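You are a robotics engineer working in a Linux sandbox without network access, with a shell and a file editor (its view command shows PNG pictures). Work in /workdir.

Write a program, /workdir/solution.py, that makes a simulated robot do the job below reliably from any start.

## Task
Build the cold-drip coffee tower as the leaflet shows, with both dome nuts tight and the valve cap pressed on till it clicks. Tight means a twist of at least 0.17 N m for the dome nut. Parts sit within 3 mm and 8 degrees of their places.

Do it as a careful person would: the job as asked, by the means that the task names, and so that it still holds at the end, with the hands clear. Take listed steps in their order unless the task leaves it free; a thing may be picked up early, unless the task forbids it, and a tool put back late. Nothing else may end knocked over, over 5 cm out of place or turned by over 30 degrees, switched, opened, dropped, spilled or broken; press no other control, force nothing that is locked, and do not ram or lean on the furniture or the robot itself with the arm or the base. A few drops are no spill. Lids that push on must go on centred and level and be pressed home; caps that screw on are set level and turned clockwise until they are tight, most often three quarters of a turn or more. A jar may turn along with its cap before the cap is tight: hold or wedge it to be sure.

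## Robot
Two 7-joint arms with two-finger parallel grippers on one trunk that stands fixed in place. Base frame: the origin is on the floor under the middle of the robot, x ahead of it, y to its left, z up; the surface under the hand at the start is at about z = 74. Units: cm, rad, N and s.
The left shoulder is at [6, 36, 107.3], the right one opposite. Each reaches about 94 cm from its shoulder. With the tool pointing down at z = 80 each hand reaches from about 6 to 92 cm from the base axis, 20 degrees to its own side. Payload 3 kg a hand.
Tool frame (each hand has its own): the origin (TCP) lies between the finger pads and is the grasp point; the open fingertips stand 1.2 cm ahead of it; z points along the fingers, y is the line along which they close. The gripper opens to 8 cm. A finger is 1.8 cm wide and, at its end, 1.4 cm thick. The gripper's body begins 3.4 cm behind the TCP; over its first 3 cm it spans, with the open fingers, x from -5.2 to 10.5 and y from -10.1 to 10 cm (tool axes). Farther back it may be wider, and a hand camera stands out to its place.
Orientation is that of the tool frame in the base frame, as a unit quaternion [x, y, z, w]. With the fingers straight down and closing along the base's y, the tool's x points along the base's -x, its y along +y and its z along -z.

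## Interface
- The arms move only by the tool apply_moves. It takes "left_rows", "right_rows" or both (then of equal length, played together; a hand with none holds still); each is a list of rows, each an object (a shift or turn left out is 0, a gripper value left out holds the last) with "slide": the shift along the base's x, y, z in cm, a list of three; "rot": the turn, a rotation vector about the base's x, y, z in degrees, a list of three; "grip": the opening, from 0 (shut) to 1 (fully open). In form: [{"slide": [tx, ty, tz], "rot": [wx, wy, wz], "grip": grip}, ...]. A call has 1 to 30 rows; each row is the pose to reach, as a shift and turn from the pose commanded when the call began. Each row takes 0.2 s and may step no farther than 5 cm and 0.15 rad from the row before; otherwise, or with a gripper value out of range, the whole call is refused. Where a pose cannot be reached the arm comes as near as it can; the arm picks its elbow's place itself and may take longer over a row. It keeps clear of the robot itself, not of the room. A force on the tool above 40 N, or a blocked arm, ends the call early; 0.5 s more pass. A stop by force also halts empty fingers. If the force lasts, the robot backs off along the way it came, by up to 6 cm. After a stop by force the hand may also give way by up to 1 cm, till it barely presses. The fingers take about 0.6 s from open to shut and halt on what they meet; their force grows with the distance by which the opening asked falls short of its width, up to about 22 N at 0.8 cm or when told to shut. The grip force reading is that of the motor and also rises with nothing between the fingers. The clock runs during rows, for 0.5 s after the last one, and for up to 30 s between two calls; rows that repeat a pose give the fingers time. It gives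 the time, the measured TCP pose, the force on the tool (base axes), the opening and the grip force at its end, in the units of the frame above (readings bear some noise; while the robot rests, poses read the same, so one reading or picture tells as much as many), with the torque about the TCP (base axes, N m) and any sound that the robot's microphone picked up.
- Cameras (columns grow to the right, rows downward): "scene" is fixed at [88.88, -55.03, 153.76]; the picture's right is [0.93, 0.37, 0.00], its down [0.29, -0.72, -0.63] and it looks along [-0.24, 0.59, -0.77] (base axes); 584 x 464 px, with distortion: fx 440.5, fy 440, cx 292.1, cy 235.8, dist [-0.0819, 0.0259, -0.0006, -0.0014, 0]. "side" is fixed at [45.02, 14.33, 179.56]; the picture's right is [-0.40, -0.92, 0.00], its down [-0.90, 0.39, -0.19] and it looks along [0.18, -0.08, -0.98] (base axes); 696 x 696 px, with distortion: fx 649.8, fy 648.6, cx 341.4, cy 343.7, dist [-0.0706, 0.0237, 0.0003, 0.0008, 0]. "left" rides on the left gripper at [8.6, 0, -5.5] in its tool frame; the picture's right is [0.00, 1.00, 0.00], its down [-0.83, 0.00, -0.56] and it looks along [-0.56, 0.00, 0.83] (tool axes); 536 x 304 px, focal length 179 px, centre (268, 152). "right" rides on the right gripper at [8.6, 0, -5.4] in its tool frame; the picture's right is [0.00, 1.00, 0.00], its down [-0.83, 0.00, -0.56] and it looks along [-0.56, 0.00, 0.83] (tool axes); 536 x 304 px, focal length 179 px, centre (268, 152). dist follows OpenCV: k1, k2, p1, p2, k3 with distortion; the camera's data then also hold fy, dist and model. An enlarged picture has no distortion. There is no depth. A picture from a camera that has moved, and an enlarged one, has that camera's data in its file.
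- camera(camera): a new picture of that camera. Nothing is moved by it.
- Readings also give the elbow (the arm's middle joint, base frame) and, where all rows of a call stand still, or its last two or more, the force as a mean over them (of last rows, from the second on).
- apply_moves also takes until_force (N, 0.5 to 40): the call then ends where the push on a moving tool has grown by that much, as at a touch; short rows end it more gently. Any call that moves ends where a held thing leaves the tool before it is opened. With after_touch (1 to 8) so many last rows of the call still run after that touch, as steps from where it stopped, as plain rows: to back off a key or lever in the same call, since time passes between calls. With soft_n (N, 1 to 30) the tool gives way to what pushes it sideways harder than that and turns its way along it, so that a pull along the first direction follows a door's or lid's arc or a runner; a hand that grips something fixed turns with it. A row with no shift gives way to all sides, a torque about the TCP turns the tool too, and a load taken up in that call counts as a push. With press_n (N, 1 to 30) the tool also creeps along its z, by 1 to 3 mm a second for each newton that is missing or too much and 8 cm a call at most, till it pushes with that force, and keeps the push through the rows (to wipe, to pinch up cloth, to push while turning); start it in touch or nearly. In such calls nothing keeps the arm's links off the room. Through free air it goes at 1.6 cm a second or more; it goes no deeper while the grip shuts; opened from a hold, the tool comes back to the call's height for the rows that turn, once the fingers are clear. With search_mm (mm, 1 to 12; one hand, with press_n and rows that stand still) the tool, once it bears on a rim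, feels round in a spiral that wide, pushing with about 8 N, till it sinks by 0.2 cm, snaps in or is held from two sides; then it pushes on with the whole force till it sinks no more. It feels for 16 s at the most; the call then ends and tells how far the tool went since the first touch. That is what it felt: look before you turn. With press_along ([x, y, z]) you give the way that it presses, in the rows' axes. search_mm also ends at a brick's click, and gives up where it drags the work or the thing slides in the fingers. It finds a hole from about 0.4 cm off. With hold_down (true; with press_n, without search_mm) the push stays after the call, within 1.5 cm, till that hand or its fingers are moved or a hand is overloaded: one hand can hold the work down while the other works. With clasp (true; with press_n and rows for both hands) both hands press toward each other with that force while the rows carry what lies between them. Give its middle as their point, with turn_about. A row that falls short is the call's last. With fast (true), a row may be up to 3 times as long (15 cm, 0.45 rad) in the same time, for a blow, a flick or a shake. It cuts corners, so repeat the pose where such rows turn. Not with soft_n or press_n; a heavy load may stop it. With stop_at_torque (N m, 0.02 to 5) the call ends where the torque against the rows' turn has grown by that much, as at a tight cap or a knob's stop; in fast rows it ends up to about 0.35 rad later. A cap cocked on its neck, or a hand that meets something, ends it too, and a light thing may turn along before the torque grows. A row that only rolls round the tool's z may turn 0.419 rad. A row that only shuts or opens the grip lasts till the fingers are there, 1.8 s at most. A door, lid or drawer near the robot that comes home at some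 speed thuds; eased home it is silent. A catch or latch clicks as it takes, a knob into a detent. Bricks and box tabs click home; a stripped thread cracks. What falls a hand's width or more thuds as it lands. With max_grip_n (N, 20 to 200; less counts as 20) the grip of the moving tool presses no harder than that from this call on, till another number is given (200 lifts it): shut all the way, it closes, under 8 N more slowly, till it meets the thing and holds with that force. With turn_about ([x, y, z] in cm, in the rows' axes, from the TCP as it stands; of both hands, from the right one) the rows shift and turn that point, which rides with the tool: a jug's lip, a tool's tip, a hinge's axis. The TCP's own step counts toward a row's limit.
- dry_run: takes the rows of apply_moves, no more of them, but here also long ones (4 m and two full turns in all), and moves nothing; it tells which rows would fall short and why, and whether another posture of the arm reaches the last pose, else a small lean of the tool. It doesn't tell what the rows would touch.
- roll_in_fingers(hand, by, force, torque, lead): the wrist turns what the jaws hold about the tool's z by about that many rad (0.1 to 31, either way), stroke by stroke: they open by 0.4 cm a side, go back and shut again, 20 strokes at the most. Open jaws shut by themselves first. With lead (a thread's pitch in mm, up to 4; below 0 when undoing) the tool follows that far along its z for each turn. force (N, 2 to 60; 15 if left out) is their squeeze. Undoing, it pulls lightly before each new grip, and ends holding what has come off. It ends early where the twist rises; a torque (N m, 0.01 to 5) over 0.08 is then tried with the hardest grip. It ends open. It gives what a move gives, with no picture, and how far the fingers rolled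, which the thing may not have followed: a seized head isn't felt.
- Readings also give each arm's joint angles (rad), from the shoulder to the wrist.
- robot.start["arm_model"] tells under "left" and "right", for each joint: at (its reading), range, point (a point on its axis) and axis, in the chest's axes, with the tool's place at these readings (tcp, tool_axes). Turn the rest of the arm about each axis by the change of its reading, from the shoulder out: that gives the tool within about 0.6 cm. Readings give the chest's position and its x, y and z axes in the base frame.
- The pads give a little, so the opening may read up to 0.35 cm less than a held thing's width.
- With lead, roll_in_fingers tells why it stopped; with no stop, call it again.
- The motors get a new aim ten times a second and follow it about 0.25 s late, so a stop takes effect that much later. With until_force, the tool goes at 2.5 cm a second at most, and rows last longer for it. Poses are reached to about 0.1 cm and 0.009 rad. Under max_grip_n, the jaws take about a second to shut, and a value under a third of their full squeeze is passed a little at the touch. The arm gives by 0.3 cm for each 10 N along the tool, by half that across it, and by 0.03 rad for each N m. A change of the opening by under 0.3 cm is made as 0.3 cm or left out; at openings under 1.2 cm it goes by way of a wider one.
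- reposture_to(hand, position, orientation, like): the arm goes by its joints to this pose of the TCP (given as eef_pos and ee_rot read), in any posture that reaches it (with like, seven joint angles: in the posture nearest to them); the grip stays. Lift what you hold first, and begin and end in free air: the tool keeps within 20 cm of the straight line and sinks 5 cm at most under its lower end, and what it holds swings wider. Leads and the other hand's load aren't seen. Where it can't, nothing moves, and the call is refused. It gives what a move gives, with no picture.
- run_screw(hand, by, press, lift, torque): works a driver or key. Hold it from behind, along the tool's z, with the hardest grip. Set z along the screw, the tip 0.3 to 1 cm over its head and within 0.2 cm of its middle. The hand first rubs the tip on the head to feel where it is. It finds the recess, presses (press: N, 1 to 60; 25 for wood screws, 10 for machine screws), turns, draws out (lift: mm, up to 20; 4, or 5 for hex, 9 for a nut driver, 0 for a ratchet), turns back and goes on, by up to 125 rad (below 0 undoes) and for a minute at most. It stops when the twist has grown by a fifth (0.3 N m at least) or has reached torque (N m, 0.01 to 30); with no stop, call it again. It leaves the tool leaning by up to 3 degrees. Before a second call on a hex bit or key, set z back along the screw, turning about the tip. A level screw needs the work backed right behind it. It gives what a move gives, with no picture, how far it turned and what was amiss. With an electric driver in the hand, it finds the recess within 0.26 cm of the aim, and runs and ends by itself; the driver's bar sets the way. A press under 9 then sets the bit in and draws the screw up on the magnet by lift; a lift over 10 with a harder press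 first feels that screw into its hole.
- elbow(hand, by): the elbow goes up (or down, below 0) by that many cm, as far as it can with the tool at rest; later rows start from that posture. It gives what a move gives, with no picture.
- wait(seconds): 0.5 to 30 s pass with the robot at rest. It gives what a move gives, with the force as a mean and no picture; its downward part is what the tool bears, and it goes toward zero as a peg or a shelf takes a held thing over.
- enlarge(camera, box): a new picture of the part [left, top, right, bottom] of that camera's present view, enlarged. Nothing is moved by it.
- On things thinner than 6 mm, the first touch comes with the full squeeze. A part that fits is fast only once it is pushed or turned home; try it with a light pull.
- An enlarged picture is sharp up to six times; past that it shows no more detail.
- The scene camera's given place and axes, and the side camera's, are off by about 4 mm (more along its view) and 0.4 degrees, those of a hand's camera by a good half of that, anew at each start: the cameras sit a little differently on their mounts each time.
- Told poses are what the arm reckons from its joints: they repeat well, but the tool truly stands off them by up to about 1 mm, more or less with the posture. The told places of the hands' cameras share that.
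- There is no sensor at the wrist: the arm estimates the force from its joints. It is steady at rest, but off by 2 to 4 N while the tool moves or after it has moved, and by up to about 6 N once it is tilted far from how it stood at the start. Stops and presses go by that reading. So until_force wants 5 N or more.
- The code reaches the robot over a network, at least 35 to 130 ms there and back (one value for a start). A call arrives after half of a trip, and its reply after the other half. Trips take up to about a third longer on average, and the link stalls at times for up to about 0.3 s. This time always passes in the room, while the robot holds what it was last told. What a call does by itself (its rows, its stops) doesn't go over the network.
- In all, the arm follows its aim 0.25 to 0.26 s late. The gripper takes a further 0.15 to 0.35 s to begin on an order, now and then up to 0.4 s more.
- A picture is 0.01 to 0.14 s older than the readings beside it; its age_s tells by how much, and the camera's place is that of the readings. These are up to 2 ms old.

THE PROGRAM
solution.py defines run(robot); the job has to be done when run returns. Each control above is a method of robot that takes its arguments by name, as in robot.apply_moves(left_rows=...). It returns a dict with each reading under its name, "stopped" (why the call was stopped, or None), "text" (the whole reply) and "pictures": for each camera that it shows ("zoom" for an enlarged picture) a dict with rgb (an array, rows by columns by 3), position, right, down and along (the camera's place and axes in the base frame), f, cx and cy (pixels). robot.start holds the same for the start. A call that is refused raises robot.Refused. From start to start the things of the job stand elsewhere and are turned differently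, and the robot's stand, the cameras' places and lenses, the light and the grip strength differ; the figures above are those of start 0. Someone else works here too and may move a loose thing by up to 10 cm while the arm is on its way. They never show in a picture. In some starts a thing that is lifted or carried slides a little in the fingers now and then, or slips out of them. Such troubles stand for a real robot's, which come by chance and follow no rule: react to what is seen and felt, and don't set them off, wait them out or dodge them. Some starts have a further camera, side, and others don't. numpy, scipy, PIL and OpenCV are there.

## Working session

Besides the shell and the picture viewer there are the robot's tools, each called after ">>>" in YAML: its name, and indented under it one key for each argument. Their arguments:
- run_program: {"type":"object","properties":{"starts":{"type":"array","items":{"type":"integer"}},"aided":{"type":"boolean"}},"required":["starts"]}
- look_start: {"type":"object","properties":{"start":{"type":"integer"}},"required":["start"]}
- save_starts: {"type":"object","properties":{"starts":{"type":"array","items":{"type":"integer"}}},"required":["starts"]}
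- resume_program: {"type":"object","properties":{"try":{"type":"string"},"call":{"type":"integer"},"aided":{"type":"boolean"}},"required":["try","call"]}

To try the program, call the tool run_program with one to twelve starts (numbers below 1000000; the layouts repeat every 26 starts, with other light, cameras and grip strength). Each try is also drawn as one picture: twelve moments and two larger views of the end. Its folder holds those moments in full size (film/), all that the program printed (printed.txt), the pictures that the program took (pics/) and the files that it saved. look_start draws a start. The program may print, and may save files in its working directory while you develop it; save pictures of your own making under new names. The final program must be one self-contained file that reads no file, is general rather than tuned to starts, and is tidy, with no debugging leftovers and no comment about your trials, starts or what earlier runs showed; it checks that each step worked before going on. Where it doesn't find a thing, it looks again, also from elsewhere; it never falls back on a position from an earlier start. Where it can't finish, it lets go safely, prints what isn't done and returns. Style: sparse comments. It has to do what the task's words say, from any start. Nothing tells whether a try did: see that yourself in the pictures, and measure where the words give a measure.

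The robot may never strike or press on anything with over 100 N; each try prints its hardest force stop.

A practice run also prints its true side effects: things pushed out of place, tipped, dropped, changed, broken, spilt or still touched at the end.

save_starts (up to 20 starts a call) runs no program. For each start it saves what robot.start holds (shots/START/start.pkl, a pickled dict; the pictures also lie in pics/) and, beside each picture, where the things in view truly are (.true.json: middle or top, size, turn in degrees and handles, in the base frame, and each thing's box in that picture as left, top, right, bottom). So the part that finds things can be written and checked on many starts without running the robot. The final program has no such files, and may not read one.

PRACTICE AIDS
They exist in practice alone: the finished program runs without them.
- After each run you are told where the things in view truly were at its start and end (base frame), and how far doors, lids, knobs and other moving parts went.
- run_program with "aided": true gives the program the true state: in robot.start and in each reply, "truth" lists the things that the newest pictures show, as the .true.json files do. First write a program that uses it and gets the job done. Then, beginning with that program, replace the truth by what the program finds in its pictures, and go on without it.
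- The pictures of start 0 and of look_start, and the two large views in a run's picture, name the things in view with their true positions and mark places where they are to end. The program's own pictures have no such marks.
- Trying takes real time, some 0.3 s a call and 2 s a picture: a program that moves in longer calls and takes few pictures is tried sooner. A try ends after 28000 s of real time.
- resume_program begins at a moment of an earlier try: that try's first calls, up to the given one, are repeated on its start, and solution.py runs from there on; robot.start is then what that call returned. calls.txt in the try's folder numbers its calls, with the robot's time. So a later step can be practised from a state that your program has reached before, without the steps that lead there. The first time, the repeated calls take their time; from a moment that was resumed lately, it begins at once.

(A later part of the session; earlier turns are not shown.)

```bash
cd /workdir && wc -l dev/p[0-9]_*.py
```

```text
  151 dev/p1_geom.py
  142 dev/p2_parts.py
  217 dev/p3_view.py
  163 dev/p4_find.py
  213 dev/p5_arm.py
  130 dev/p6_plan.py
  108 dev/p7_rig.py
  154 dev/p8_world.py
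  343 dev/p9_build.py
 1621 total
```

```bash
cd /workdir && cat dev/p1_geom.py dev/p2_parts.py
```

```text
"""Builds the cold-drip coffee tower with two arms. Units: cm, degrees, N."""
from copy import copy
from dataclasses import dataclass, replace
from functools import cache
from itertools import accumulate, product

import cv2
import numpy as np
from scipy.spatial.distance import cdist
from scipy.spatial.transform import Rotation

TABLE = 74.0
HANDS = ('left', 'right')
X, Y, Z = np.eye(3)
DOWN = np.diag([-1.0, 1.0, -1.0])
CAMERA_AT, CAMERA_AXIS = np.array([8.6, 0, -5.5]), np.array([-0.562, 0, 0.827])


class Trouble(Exception):
    """A step did not work out."""


class Lost(Trouble):
    """A thing is not where it was thought to be."""


# ---------------------------------------------------------------- geometry

def unit(v):
    return v / (np.linalg.norm(v, axis=-1, keepdims=True) + 1e-12)


def spin(axis, degrees):
    return Rotation.from_rotvec(np.multiply.outer(np.radians(degrees), axis)).as_matrix()


def pose(p=(0, 0, 0), R=np.eye(3)):
    T = np.zeros(np.broadcast_shapes(np.shape(p)[:-1], np.shape(R)[:-2]) + (4, 4))
    T[..., :3, :3], T[..., :3, 3], T[..., 3, 3] = R, p, 1
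    return T


def inverse(T):
    R = np.swapaxes(T[..., :3, :3], -1, -2)
    return pose(-(R @ T[..., :3, 3:])[..., 0], R)


def carry(T, points):
    return np.asarray(points, float) @ np.swapaxes(T[..., :3, :3], -1, -2) + (
        T[..., None, :3, 3] if np.ndim(points) > 1 else T[..., :3, 3])


def shifted(T, by):
    return pose(T[..., :3, 3] + by, T[..., :3, :3])


def lifted(T, z):
    return shifted(T, max(z - T[2, 3], 0) * Z)


def turned(T, R, about):
    return pose(R @ (T[:3, 3] - about) + about, R @ T[:3, :3])


def rotvec(R):
    return Rotation.from_matrix(R.reshape(-1, 3, 3)).as_rotvec().reshape(R.shape[:-1])


def difference(A, B):
    """Shift and rotation vector that lead from pose A to pose B."""
    return B[..., :3, 3] - A[..., :3, 3], rotvec(B[..., :3, :3] @ np.swapaxes(A[..., :3, :3], -1, -2))


def between(A, B, share):
    d, w = difference(A, B)
    return pose(A[:3, 3] + np.outer(share, d), Rotation.from_rotvec(np.outer(share, w)).as_matrix() @ A[:3, :3])


def angle(a, b):
    return np.degrees(np.arccos(np.clip(np.sum(unit(a) * unit(b), -1), -1, 1)))


def yaw_of(T):
    return np.degrees(np.arctan2(T[1, 0], T[0, 0]))


@dataclass(frozen=True)
class Solid:
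    """Upright prism with half sides a, b and corner radius r. Its edges say what a picture
    shows of it: t(op), b(ottom), s(ides), or only its o(utline)."""
    a: float
    b: float
    r: float
    z0: float
    z1: float
    tone: str
    edges: str = 'tbs'
    x: float = 0.0
    y: float = 0.0
    holes: tuple = ()

    @property
    def clear(self):
        return self.tone == 'glass' or self.tone in RINGS

    def rim(self, step):
        """Points round the prism, with their outward normals."""
        a, b, points, normals = self.a - self.r, self.b - self.r, [], []
        corners = np.array([[a, b], [-a, b], [-a, -b], [a, -b], [a, b]])
        for k in range(4):
            n = int(np.ceil(self.r * np.pi / 2 / min(step, 0.3 * self.r + 1e-6)))
            m = int(np.ceil(np.abs(corners[k + 1] - corners[k]).sum() / step))
            share = np.r_[np.zeros(n), (np.arange(m) + 0.5) / max(m, 1)]
            phi = np.pi / 2 * (k + np.r_[(np.arange(n) + 0.5) / max(n, 1), np.ones(m)])
            normals.append(np.c_[np.cos(phi), np.sin(phi)])
            points.append(corners[k] + np.outer(share, corners[k + 1] - corners[k]) + self.r * normals[-1])
        return np.vstack(points) + (self.x, self.y), np.vstack(normals)

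    def distance(self, points):
        d = np.abs(points[..., :2] - (self.x, self.y)) - (self.a - self.r, self.b - self.r)
        side = np.hypot(*np.moveaxis(np.maximum(d, 0), -1, 0)) + np.minimum(d.max(-1), 0) - self.r
        end = np.maximum(self.z0 - points[..., 2], points[..., 2] - self.z1)
        return np.hypot(np.maximum(side, 0), np.maximum(end, 0)) + np.minimum(np.maximum(side, end), 0)

    def span(self, eye, rays, grow):
        """Where the rays from the eye enter and leave the prism."""
        sides = 20 if self.r else 4
        phi = np.arange(sides) * 2 * np.pi / sides
        normals = np.vstack([np.c_[np.cos(phi), np.sin(phi), 0 * phi], Z, -Z])
        reach = np.abs(normals[:-2, :2]) @ (self.a - self.r, self.b - self.r) + 0.988 * self.r
        room = np.r_[reach, self.z1, -self.z0] + grow - normals @ (eye - (self.x, self.y, 0))
        rate = rays @ normals.T
        t = room / np.where(np.abs(rate) < 1e-9, 1e-9, rate)
        return np.where(rate <= -1e-9, t, 0).max(1), np.where(rate > -1e-9, t, np.inf).min(1)

    def blocks(self, eye, rays, grow, end=1.0):
        enter, leave = self.span(eye, rays, grow)
        leave = np.minimum(leave, end)
        hit = enter < leave
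        for hole in self.holes:
            first, last = hole.span(eye, rays, 0.05)
            hit &= (first > enter) | (last < leave)
        return hit


def block(a, b, z0, z1, tone, edges='tbs', r=0.0, **more):
    return Solid(a, b, r, z0, z1, tone, edges, **more)


def disc(r, z0, z1, tone, edges='tbs', **more):
    return Solid(r, r, r, z0, z1, tone, edges, **more)


# ---------------------------------------------------------------- the kit

POST_X = 6.8
NOZZLE = (disc(0.35, 0, 0.8, 'brass', 'o'), disc(1.35, 1.15, 2.6, 'brass', 'bs'))
SHAPES = {
    'base': (block(9.5, 5, 0.08, 2.8, 'white', holes=(disc(3.05, 2.3, 2.8, '', 't'),)),
             block(0.5, 0.5, 2.8, 4.2, 'brass', x=POST_X), block(0.5, 0.5, 2.8, 4.2, 'brass', x=-POST_X)),
    'flask': (disc(2.9, 0.1, 5.6, 'glass', 'bs'), disc(2.92, 4.4, 4.9, 'green', 'tb'),
              disc(2.35, 5.6, 7.8, 'glass', 't')),
    'funnel': (disc(1.95, 0, 0.2, 'white', '', holes=(disc(0.45, 0, 0.2, '', 't'),)),
               disc(2.6, 0.85, 1.62, 'white', 'o', holes=(disc(2.3, 0.85, 1.62, '', ''),))),
    'lower post': (block(1, 1, 0.08, 11.0, 'dark'), block(0.5, 0.5, 11.0, 13.7, 'dark', 'ts')),
    'shelf': (block(8.5, 2.8, 0, 1.2, 'dark', r=0.9, holes=(
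        disc(1.46, 0, 1.2, ''), block(0.62, 0.62, 0, 1.2, '', x=POST_X), block(0.62, 0.62, 0, 1.2, '', x=-POST_X))),),
    'glass': NOZZLE + (disc(2.6, 2.6, 8.4, 'glass'), disc(2.62, 6.95, 7.4, 'red', 'tb')),
    'filter': (disc(2.2, 0, 0.6, 'grain', 'o'), disc(0.3, 0.6, 3.1, 'white', ''), disc(0.68, 3.1, 4.42, 'black', 'o')),
    'sieve': (disc(2.2, 0, 0.6, 'white', ''), disc(2.75, 0.6, 1.46, 'white', holes=(disc(2.45, 0.8, 1.46, '', 't'),))),
    'upper post': (block(1, 1, 0.08, 10.0, 'dark'), block(0.5, 0.5, 10.0, 11.0, 'dark', 'ts'),
                   disc(0.25, 11.0, 12.2, 'brass', 'ts')),
    'nut': (disc(1.22, 0.04, 1.33, 'brass', 'o'), disc(0.9, 1.33, 1.55, 'brass', 'o'), disc(0.4, 1.55, 1.8, 'brass', '')),
    'tank': NOZZLE + (disc(2.9, 2.6, 9.6, 'glass'), disc(2.92, 8.0, 8.5, 'blue', 'tb')),
    'needle': (disc(0.4, 0.6, 5.8, 'brass', 's'), disc(0.6, 5.9, 10.8, 'brass', 'ts'), disc(0.15, 0, 0.6, 'brass', '')),
    'lid': (disc(2.52, 0, 0.7, 'dark', 'o', holes=(disc(0.68, 0, 0.7, '', ''),)),
            disc(2.9, 0.7, 1.6, 'dark', holes=(disc(0.68, 0.7, 1.6, '', 't'),))),
    'cap': (disc(1.2, 0, 1.8, 'black'),),
    'holder': (block(8.5, 3.5, 0, 3.5, 'oak', holes=(disc(1.45, 0, 3.5, '', 't', x=4.6),
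                                                     disc(1.45, 0, 3.5, '', 't', x=-4.6))),),
    'rest': (block(0.5, 7.85, 0, 1.4, 'oak', x=4.1), block(0.5, 7.85, 0, 1.4, 'oak', x=-4.1)),
    'rack': (block(11.3, 3.2, 0, 1.0, 'oak'), block(2.1, 3.2, 1.0, 3.5, 'oak', x=9.2)),
    'leaflet': (block(14.85, 21, 0, 0.1, 'white', 't'), block(9, 19, -12, -0.2, '', '')),
}
RACKED = (('lower post', -9.2, 1.0), ('lower post', -4.6, 1.0), ('upper post', 0.0, 1.0),
          ('upper post', 4.6, 1.0), ('needle', 9.3, 0.4))
SHAPES['full rack'] = SHAPES['rack'] + tuple(replace(s, x=x, z0=max(s.z0 + z, 1.0), z1=s.z1 + z + 0.1)
                                             for kind, x, z in RACKED for s in SHAPES[kind])
ROUND = ('flask', 'funnel', 'glass', 'filter', 'sieve', 'nut', 'tank', 'needle', 'lid', 'cap')
RINGS = ('green', 'blue', 'red')


@dataclass(frozen=True)
class Grip:
    """How a part is held, how far it goes into its seat, and how far above that it is let go."""
    width: float
    heights: tuple
    depth: float
    gap: float = 1.6
    offsets: tuple = (0,)
    drop: float = 0.0
    stand: float = 0.0


GRIPS = {
    'flask': Grip(5.8, (5.0, 5.6, 3.5), 1.2), 'funnel': Grip(5.2, (1.6, 1.9), 0.8),
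    'lower post': Grip(2.0, (10.6, 8.0), 1.5, 1.0), 'shelf': Grip(5.6, (1.45, 1.7, 2.0), 2.7, 0.9, (0, 3, -3, 6, -6)),
    'glass': Grip(5.2, (6.8, 7.6, 4.4), 2.6), 'filter': Grip(1.36, (4.7, 5.0), 3.4, 0.9, drop=2.1),
    'sieve': Grip(5.5, (1.55, 1.85), 0.6), 'upper post': Grip(2.0, (9.5, 7.0), 1.5, 1.0),
    'nut': Grip(2.5, (1.65,), 1.0, 1.2, stand=0.65), 'tank': Grip(5.8, (8.0, 8.8, 5.0), 2.6),
    'needle': Grip(1.2, (10.2, 8.5), 8.4, 1.2), 'lid': Grip(5.8, (1.95, 2.15), 3.1),
    'cap': Grip(2.4, (1.45, 1.75), 1.0, stand=0.6),
}
# The leaflet's steps: each part with its place over the base, along it and above the table.
STEPS = (('flask', 0, 2.3), ('funnel', 0, 9.3), ('lower post', 1, 2.8), ('lower post', -1, 2.8),
         ('shelf', 0, 13.8), ('glass', 0, 12.4), ('filter', 0, 15.45), ('sieve', 0, 20.2),
         ('upper post', 1, 15.0), ('upper post', -1, 15.0), ('shelf', 0, 25.0), ('nut', 1, 26.2),
         ('nut', -1, 26.2), ('tank', 0, 23.6), ('needle', 0, 24.8), ('lid', 0, 32.5), ('cap', 0, 34.6))
# What each step's part is set on, counted from the base as 0.
PARENTS = ((0,), (1,), (0,), (0,), (3, 4), (5,), (6,), (6,), (5,), (5,), (9, 10), (9,), (10,), (11,), (14,),
           (15, 14), (15,))


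class Body:
    def __init__(self, kind, T=None, solids=None):
        self.kind, self.T = kind, T
        self.solids = solids or SHAPES[kind]
        self.height = max(s.z1 for s in self.solids)
        self.width = max(np.hypot(abs(s.x) + s.a - s.r, abs(s.y) + s.b - s.r) + s.r for s in self.solids)
        self.radius = np.hypot(self.width, self.height / 2)

    def at(self, T):
        return Body(self.kind, T, self.solids)

    @property
    def centre(self):
        return carry(self.T, Z * self.height / 2)

    def distance(self, points):
        local = (points - self.T[:3, 3]) @ self.T[:3, :3]
        return np.min([solid.distance(local) for solid in self.solids], 0)

    def skin(self):
        return np.vstack([carry(self.T, np.insert(s.rim(1.5)[0][::2 if s.r == s.a else 1], 2, z, 1))
                          for s in self.solids for z in np.linspace(s.z0, s.z1, 2 + int((s.z1 - s.z0) / 2.5))])

    def hull(self, solid, step=2.0, grow=0.0):
        xy, normal = solid.rim(step)
        if not solid.r:
            xy, normal = np.array(list(product((1, -1), (1, -1)))), 0
            xy = xy * (solid.a + grow, solid.b + grow) + (solid.x, solid.y)
        return carry(self.T, [[*p, z] for p in xy + grow * normal for z in (solid.z0, solid.z1)])

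    def hides(self, eye, points, grow=-0.04, end=1.0, glass=False):
        back = inverse(self.T)
        eye, hit = carry(back, eye), np.zeros(len(points), bool)
        rays = carry(back, points) - eye
        middle = Z * self.height / 2 - eye
        near = np.linalg.norm(np.cross(unit(rays), middle), axis=1) < self.radius + 0.5
        if near.any():
            for solid in self.solids:
                if glass or not solid.clear:
                    hit[near] |= solid.blocks(eye, rays[near], grow, end)
        return hit

    def edges(self, eye, step):
        """The edges seen from the eye: points, outward directions, tones, and which lie on the outline."""
        local, found = carry(inverse(self.T), eye), []

        def add(s, points, along, middle):
            out = unit(np.cross(along, points - local))
            out *= np.sign(np.sum(out * (points - middle), 1, keepdims=True) + 1e-9)
            found.append((points, out, np.full(len(points), s.tone, 'U5'), np.full(len(points), s.edges == 'o')))

        for s in self.solids + tuple(hole for s in self.solids for hole in s.holes):
            middle, (xy, normal) = np.array([s.x, s.y, (s.z0 + s.z1) / 2]), s.rim(step)
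            for letter, z in (('t', s.z1), ('b', s.z0)):
                if letter in s.edges or s.edges == 'o':
                    add(s, np.c_[xy, np.full(len(xy), z)], np.c_[-normal[:, 1], normal[:, 0], 0 * xy[:, 0]], middle)
            if ('s' in s.edges or s.edges == 'o') and s.r in (0, s.a):
                feet = np.array(list(product((s.a, -s.a), (s.b, -s.b))))
                if s.r:
                    to = local[:2] - middle[:2]
                    phi = np.arctan2(to[1], to[0]) + np.array([1, -1]) * np.arccos(s.r / max(s.r, np.hypot(*to)))
                    feet = s.r * np.c_[np.cos(phi), np.sin(phi)]
                seen = (s.z1 - s.z0) * max(np.sin(np.radians(angle(local - middle, Z))), 0.2)
                zs = np.linspace(s.z0, s.z1, 2 * int(np.ceil(seen / step)) + 1)[1::2]
                add(s, np.array([[x + s.x, y + s.y, z] for x, y in feet for z in zs]), Z, middle)
        points, out, tone, smooth = (np.concatenate(part) for part in zip(*found))
        points, out = carry(self.T, points), out @ self.T[:3, :3].T
        outline = ~self.hides(eye, points + 0.05 * out, 0, np.inf, glass=True)
        keep = (outline | ~smooth) & ~self.hides(eye, points)
        return points[keep], out[keep], tone[keep], outline[keep]
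```

```bash
cd /workdir && cat dev/p3_view.py
```

```text
# ---------------------------------------------------------------- pictures

def sample(image, uv):
    flat = np.ascontiguousarray(uv, np.float32).reshape(-1, 2)
    rows = np.vstack([flat, np.zeros((1024 - len(flat) % 1024, 2), np.float32)]).reshape(-1, 1024, 2)
    values = cv2.remap(image, rows, None, cv2.INTER_LINEAR)
    return values.reshape((-1,) + image.shape[2:])[:len(flat)].reshape(uv.shape[:-1] + image.shape[2:])


def blur(image, sigma):
    return cv2.GaussianBlur(image, (0, 0), sigma)


def mosaic(wide, tiles):
    """Joins enlarged pictures, each brought to the exposure of the wide one."""
    (h, w), k = tiles[0]['rgb'].shape[:2], wide['f'] / tiles[0]['f']
    cx, cy = (max(tile[c] for tile in tiles) for c in ('cx', 'cy'))
    corners = [(round(cx - tile['cx']), round(cy - tile['cy'])) for tile in tiles]
    rgb = np.zeros((max(v for _, v in corners) + h, max(u for u, _ in corners) + w, 3), np.float32)
    for tile, (u, v) in zip(tiles, corners):
        to_wide = np.array([[k, 0, wide['cx'] - k * tile['cx']], [0, k, wide['cy'] - k * tile['cy']]])
        same = cv2.warpAffine(wide['rgb'], to_wide, (w, h), flags=cv2.WARP_INVERSE_MAP | cv2.INTER_LINEAR)
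        rgb[v:v + h, u:u + w] = tile['rgb'] * np.median((same + 1.0) / (tile['rgb'] + 1.0), (0, 1))
    return dict(tiles[0], rgb=rgb, cx=cx, cy=cy)


# Mean and spread of each material's colour, against that of the wooden table.
TONES = {
    'table': ((-0.08, 0.01, 0.0), (0.22, 0.07, 0.09)),
    'white': ((0.1, -0.3, 0.55), (0.45, 0.15, 0.18)),
    'grain': ((-0.15, -0.19, 0.38), (0.25, 0.09, 0.12)),
    'glass': ((-0.22, -0.2, 0.38), (0.2, 0.12, 0.2)),
    'black': ((-0.9, -0.28, 0.58), (0.35, 0.15, 0.25)),
    'dark': ((-0.95, 0.2, 0.15), (0.4, 0.18, 0.3)),
    'oak': ((-0.45, 0.2, 0.0), (0.3, 0.1, 0.13)),
    'brass': ((-0.4, 0.26, -0.85), (0.4, 0.2, 0.35)),
    'green': ((-0.65, -0.42, 0.2), (0.3, 0.14, 0.17)),
    'blue': ((-0.6, -0.62, 1.1), (0.3, 0.22, 0.3)),
    'red': ((-0.75, 0.45, 0.1), (0.35, 0.25, 0.35)),
}
WOOD = np.array([0.56, -0.83], np.float32)


def likeness(image, mean, spread):
    return np.exp(-0.5 * np.sum(np.square((image - np.float32(mean)) / np.float32(spread)), -1))


class View:
    """A picture as log brightness and two log colour ratios, with its camera."""

    def __init__(self, picture, mount=np.eye(4), screens=()):
        red, green, blue = np.moveaxis(np.log(picture['rgb'].astype(np.float32) + 16), 2, 0)
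        self.image = np.dstack([green, 2 * (red - green), 2 * (blue - green)])
        self.told = pose(picture['position'], np.array([picture[k] for k in ('right', 'down', 'along')]).T)
        self.T = self.told @ mount
        self.f, self.centre = picture['f'], np.array([picture['cx'], picture['cy']]) - 0.5
        self.size = np.array(self.image.shape[1::-1])
        self.screens, self.slack, self.cache = screens, np.zeros((0, 6)), {}

    @property
    def eye(self):
        return self.T[:3, 3]

    def project(self, points):
        local = (points - self.eye) @ self.T[:3, :3]
        return self.centre + self.f * local[..., :2] / np.maximum(local[..., 2:], 1e-3)

    def shows(self, uv, margin=3):
        return np.all((uv > margin) & (uv < self.size - 1 - margin), -1)

    def scale(self, point):
        return self.f / max((point - self.eye) @ self.T[:3, 2], 1e-3)

    def on_plane(self, uv, z):
        rays = np.insert((uv - self.centre) / self.f, 2, 1, -1) @ self.T[:3, :3].T
        return self.eye + rays * (z - self.eye[2]) / np.minimum(rays[..., 2:], -1e-3)

    def smooth(self, sigma):
        if sigma not in self.cache:
            self.cache[sigma] = blur(self.image, sigma)
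        return self.cache[sigma]

    def tone(self, name):
        """How much each pixel looks like that material rather than like the table."""
        if 'even' not in self.cache:
            small = cv2.resize(self.image, None, fx=1 / 8, fy=1 / 8, interpolation=cv2.INTER_AREA)
            weight = likeness(small[..., 1:], WOOD, 0.12)[..., None] + 1e-6
            table = overall = np.sum(small * weight, (0, 1)) / weight.sum()
            for _ in range(4):
                weight = likeness(small - table, (0.1, 0, 0), (0.3, 0.09, 0.12))[..., None]
                table = (blur(small * weight, self.f / 70) + 0.03 * overall) / (
                    blur(weight, self.f / 70)[..., None] + 0.03)
            self.cache['even'] = self.smooth(1.4) - cv2.resize(table, tuple(self.size))
            self.cache['table'] = likeness(self.cache['even'], *TONES['table'])
        if name not in self.cache:
            like = likeness(self.cache['even'], *TONES[name])
            self.cache[name] = like / (like + self.cache['table'] + 0.06)
        return self.cache[name]

    def cover(self, bodies):
        """For each pixel, the height of the topmost of these bodies there."""
        heights = np.zeros(self.size[::-1], np.float32)
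        hulls = [(body.hull(s, grow=0.1), body) for body in list(bodies) + list(self.screens) for s in body.solids]
        for points, body in sorted(hulls, key=lambda pair: pair[0][:, 2].max()):
            if ((points - self.eye) @ self.T[:3, 2]).min() > 1:
                outline = cv2.convexHull(np.round(self.project(points)).astype(np.int32))
                cv2.fillConvexPoly(heights, outline, 0.0 if body.kind == 'leaflet' else points[:, 2].max())
        return heights

    def edges(self, body, others, step):
        """The body's edges that this picture shows, with their pixels and normals in the picture."""
        points, out, tone, outline = body.edges(self.eye, step)
        uv = self.project(points)
        keep = self.shows(uv)
        for other, grow in [(o, -0.04) for o in others] + [(o, 0.15) for o in self.screens]:
            keep &= ~other.hides(self.eye, points, grow)
        along = np.cross(out, unit(points - self.eye))
        tangent = unit(self.project(points + 0.01 * along) - uv)
        normal = tangent[:, ::-1] * (1, -1)
        normal *= np.sign(np.sum(normal * (self.project(points + 0.01 * out) - uv), 1, keepdims=True))
        return points[keep], uv[keep], normal[keep], tone[keep], outline[keep]

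    def slopes(self, uv, normal, reach, sigma):
        """Strength of the colour change along each normal, pixel by pixel."""
        steps = np.arange(-reach - 1, reach + 2)
        line = uv[:, None] + steps[:, None] * normal[:, None]
        side = 1.5 * normal[:, None, ::-1] * (1, -1)
        values = sum(sample(self.smooth(sigma), np.clip(line + k * side, 0, self.size - 1)) for k in (-1, 0, 1)) / 3
        return np.linalg.norm(values[:, 2:] - values[:, :-2], axis=2) * sigma


def nearest_edges(slopes, guess, width):
    """Per line: where the most telling edge near the guess lies, and how far to trust it."""
    reach = slopes.shape[1] // 2
    steps = np.arange(1 - reach, reach)
    left, middle, right = slopes[:, :-2], slopes[:, 1:-1], slopes[:, 2:]
    strength = middle ** 2 / (middle ** 2 + 0.09 ** 2) * ((middle >= left) & (middle > right))
    where = steps + 0.5 * (left - right) / np.minimum(left - 2 * middle + right, -1e-6)
    trust = strength * np.exp(-0.5 * ((where - guess[:, None]) / width[:, None]) ** 2)
    best = np.arange(len(slopes)), np.argmax(trust * (1 + middle), 1)
    return where[best], trust[best]


def pixel_rates(view, points, normal, motions):
    """How far edge points move along their normals for each motion (turn, shift about the origin)."""
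    moved = points[None] + 1e-3 * (np.cross(motions[:, None, :3], points[None]) + motions[:, None, 3:])
    return 1e3 * np.sum((view.project(moved) - view.project(points)) * normal, 2).T


def motions_at(point, turns=(), shifts=()):
    """Small motions, each one standard deviation long: turns in degrees about the point, and shifts."""
    return np.array([np.r_[np.radians(w), np.cross(point, np.radians(w))] for w in turns]
                    + [np.r_[0, 0, 0, d] for d in shifts])


def moved_by(T, motion):
    steps = 8
    step = pose(motion[3:] / steps + np.cross(motion[:3], motion[3:]) / (2 * steps ** 2),
                Rotation.from_rotvec(motion[:3] / steps).as_matrix())
    return np.linalg.matrix_power(step, steps) @ T


def solve_edges(rates, slopes, scale, start, reach):
    """Robust fit of the motions to the edges; the motions count in standard deviations."""
    step = np.zeros(rates.shape[1])
    for width in np.geomspace(reach, 0.035, 7):
        width = np.maximum(width * scale, 0.8)
        where, trust = nearest_edges(slopes, rates @ step, width)
        weight = trust / np.maximum(0.12 * scale, 1.5 * width) ** 2
        normal = rates.T @ (rates * weight[:, None]) + np.eye(len(step))
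        step = np.linalg.solve(normal, rates.T @ (weight * where) - start)
    return step, trust


def fit(body, views, others, motions, reach=0.25):
    """Moves the body till its edges lie on those in the pictures. Gives the share of them that does."""
    views = [copy(view) for view in views]
    slack = np.vstack([np.zeros((0, 6))] + [view.slack for view in views])
    total, share = np.zeros(len(motions) + len(slack)), 0.0
    for reach in (reach, min(reach, 0.12)):
        rows = []
        for view in views:
            scale = view.scale(body.centre)
            points, uv, normal, _, _ = view.edges(body, others, 0.2)
            if len(points):
                rates = pixel_rates(view, points, normal, np.vstack([motions, slack * view.slack.any()]))
                rows.append((rates, view.slopes(uv, normal, 30, 1.4 if scale > 25 else 0.9), np.full(len(uv), scale)))
        if not rows:
            return 0.0
        step, trust = solve_edges(*(np.concatenate(part) for part in zip(*rows)), total, reach)
        total, share = total + step, trust.mean()
        body.T = moved_by(body.T, step[:len(motions)] @ motions)
        for view in views:
            view.T = moved_by(view.T, -step[len(motions):] @ slack * view.slack.any())
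    return share


def calibrate(base, views, others):
    """Finds how a camera sits on its mount from views of the base."""
    mount, total = np.eye(4), np.zeros(9)
    own = motions_at(np.zeros(3), 0.1 * np.eye(3), 0.08 * np.eye(3))
    motions = motions_at(base.centre, [Z], [0.6 * X, 0.6 * Y])
    for reach in (0.5, 0.25, 0.1):
        rows = []
        for view in views:
            view.T, scale = view.told @ mount, view.scale(base.centre)
            points, uv, normal, _, _ = view.edges(base, others, 0.3)
            turns, shifts = own[:, :3] @ view.T[:3, :3].T, own[:, 3:] @ view.T[:3, :3].T
            both = np.vstack([motions, -np.c_[turns, shifts + np.cross(view.eye, turns)]])
            rows.append((pixel_rates(view, points, normal, both), view.slopes(uv, normal, 30, 1.0),
                         np.full(len(points), scale)))
        step, trust = solve_edges(*(np.concatenate(part) for part in zip(*rows)), total, reach)
        total += step
        base.T, mount = moved_by(base.T, step[:3] @ motions), mount @ moved_by(np.eye(4), step[3:] @ own)
    return mount, trust.mean()
```

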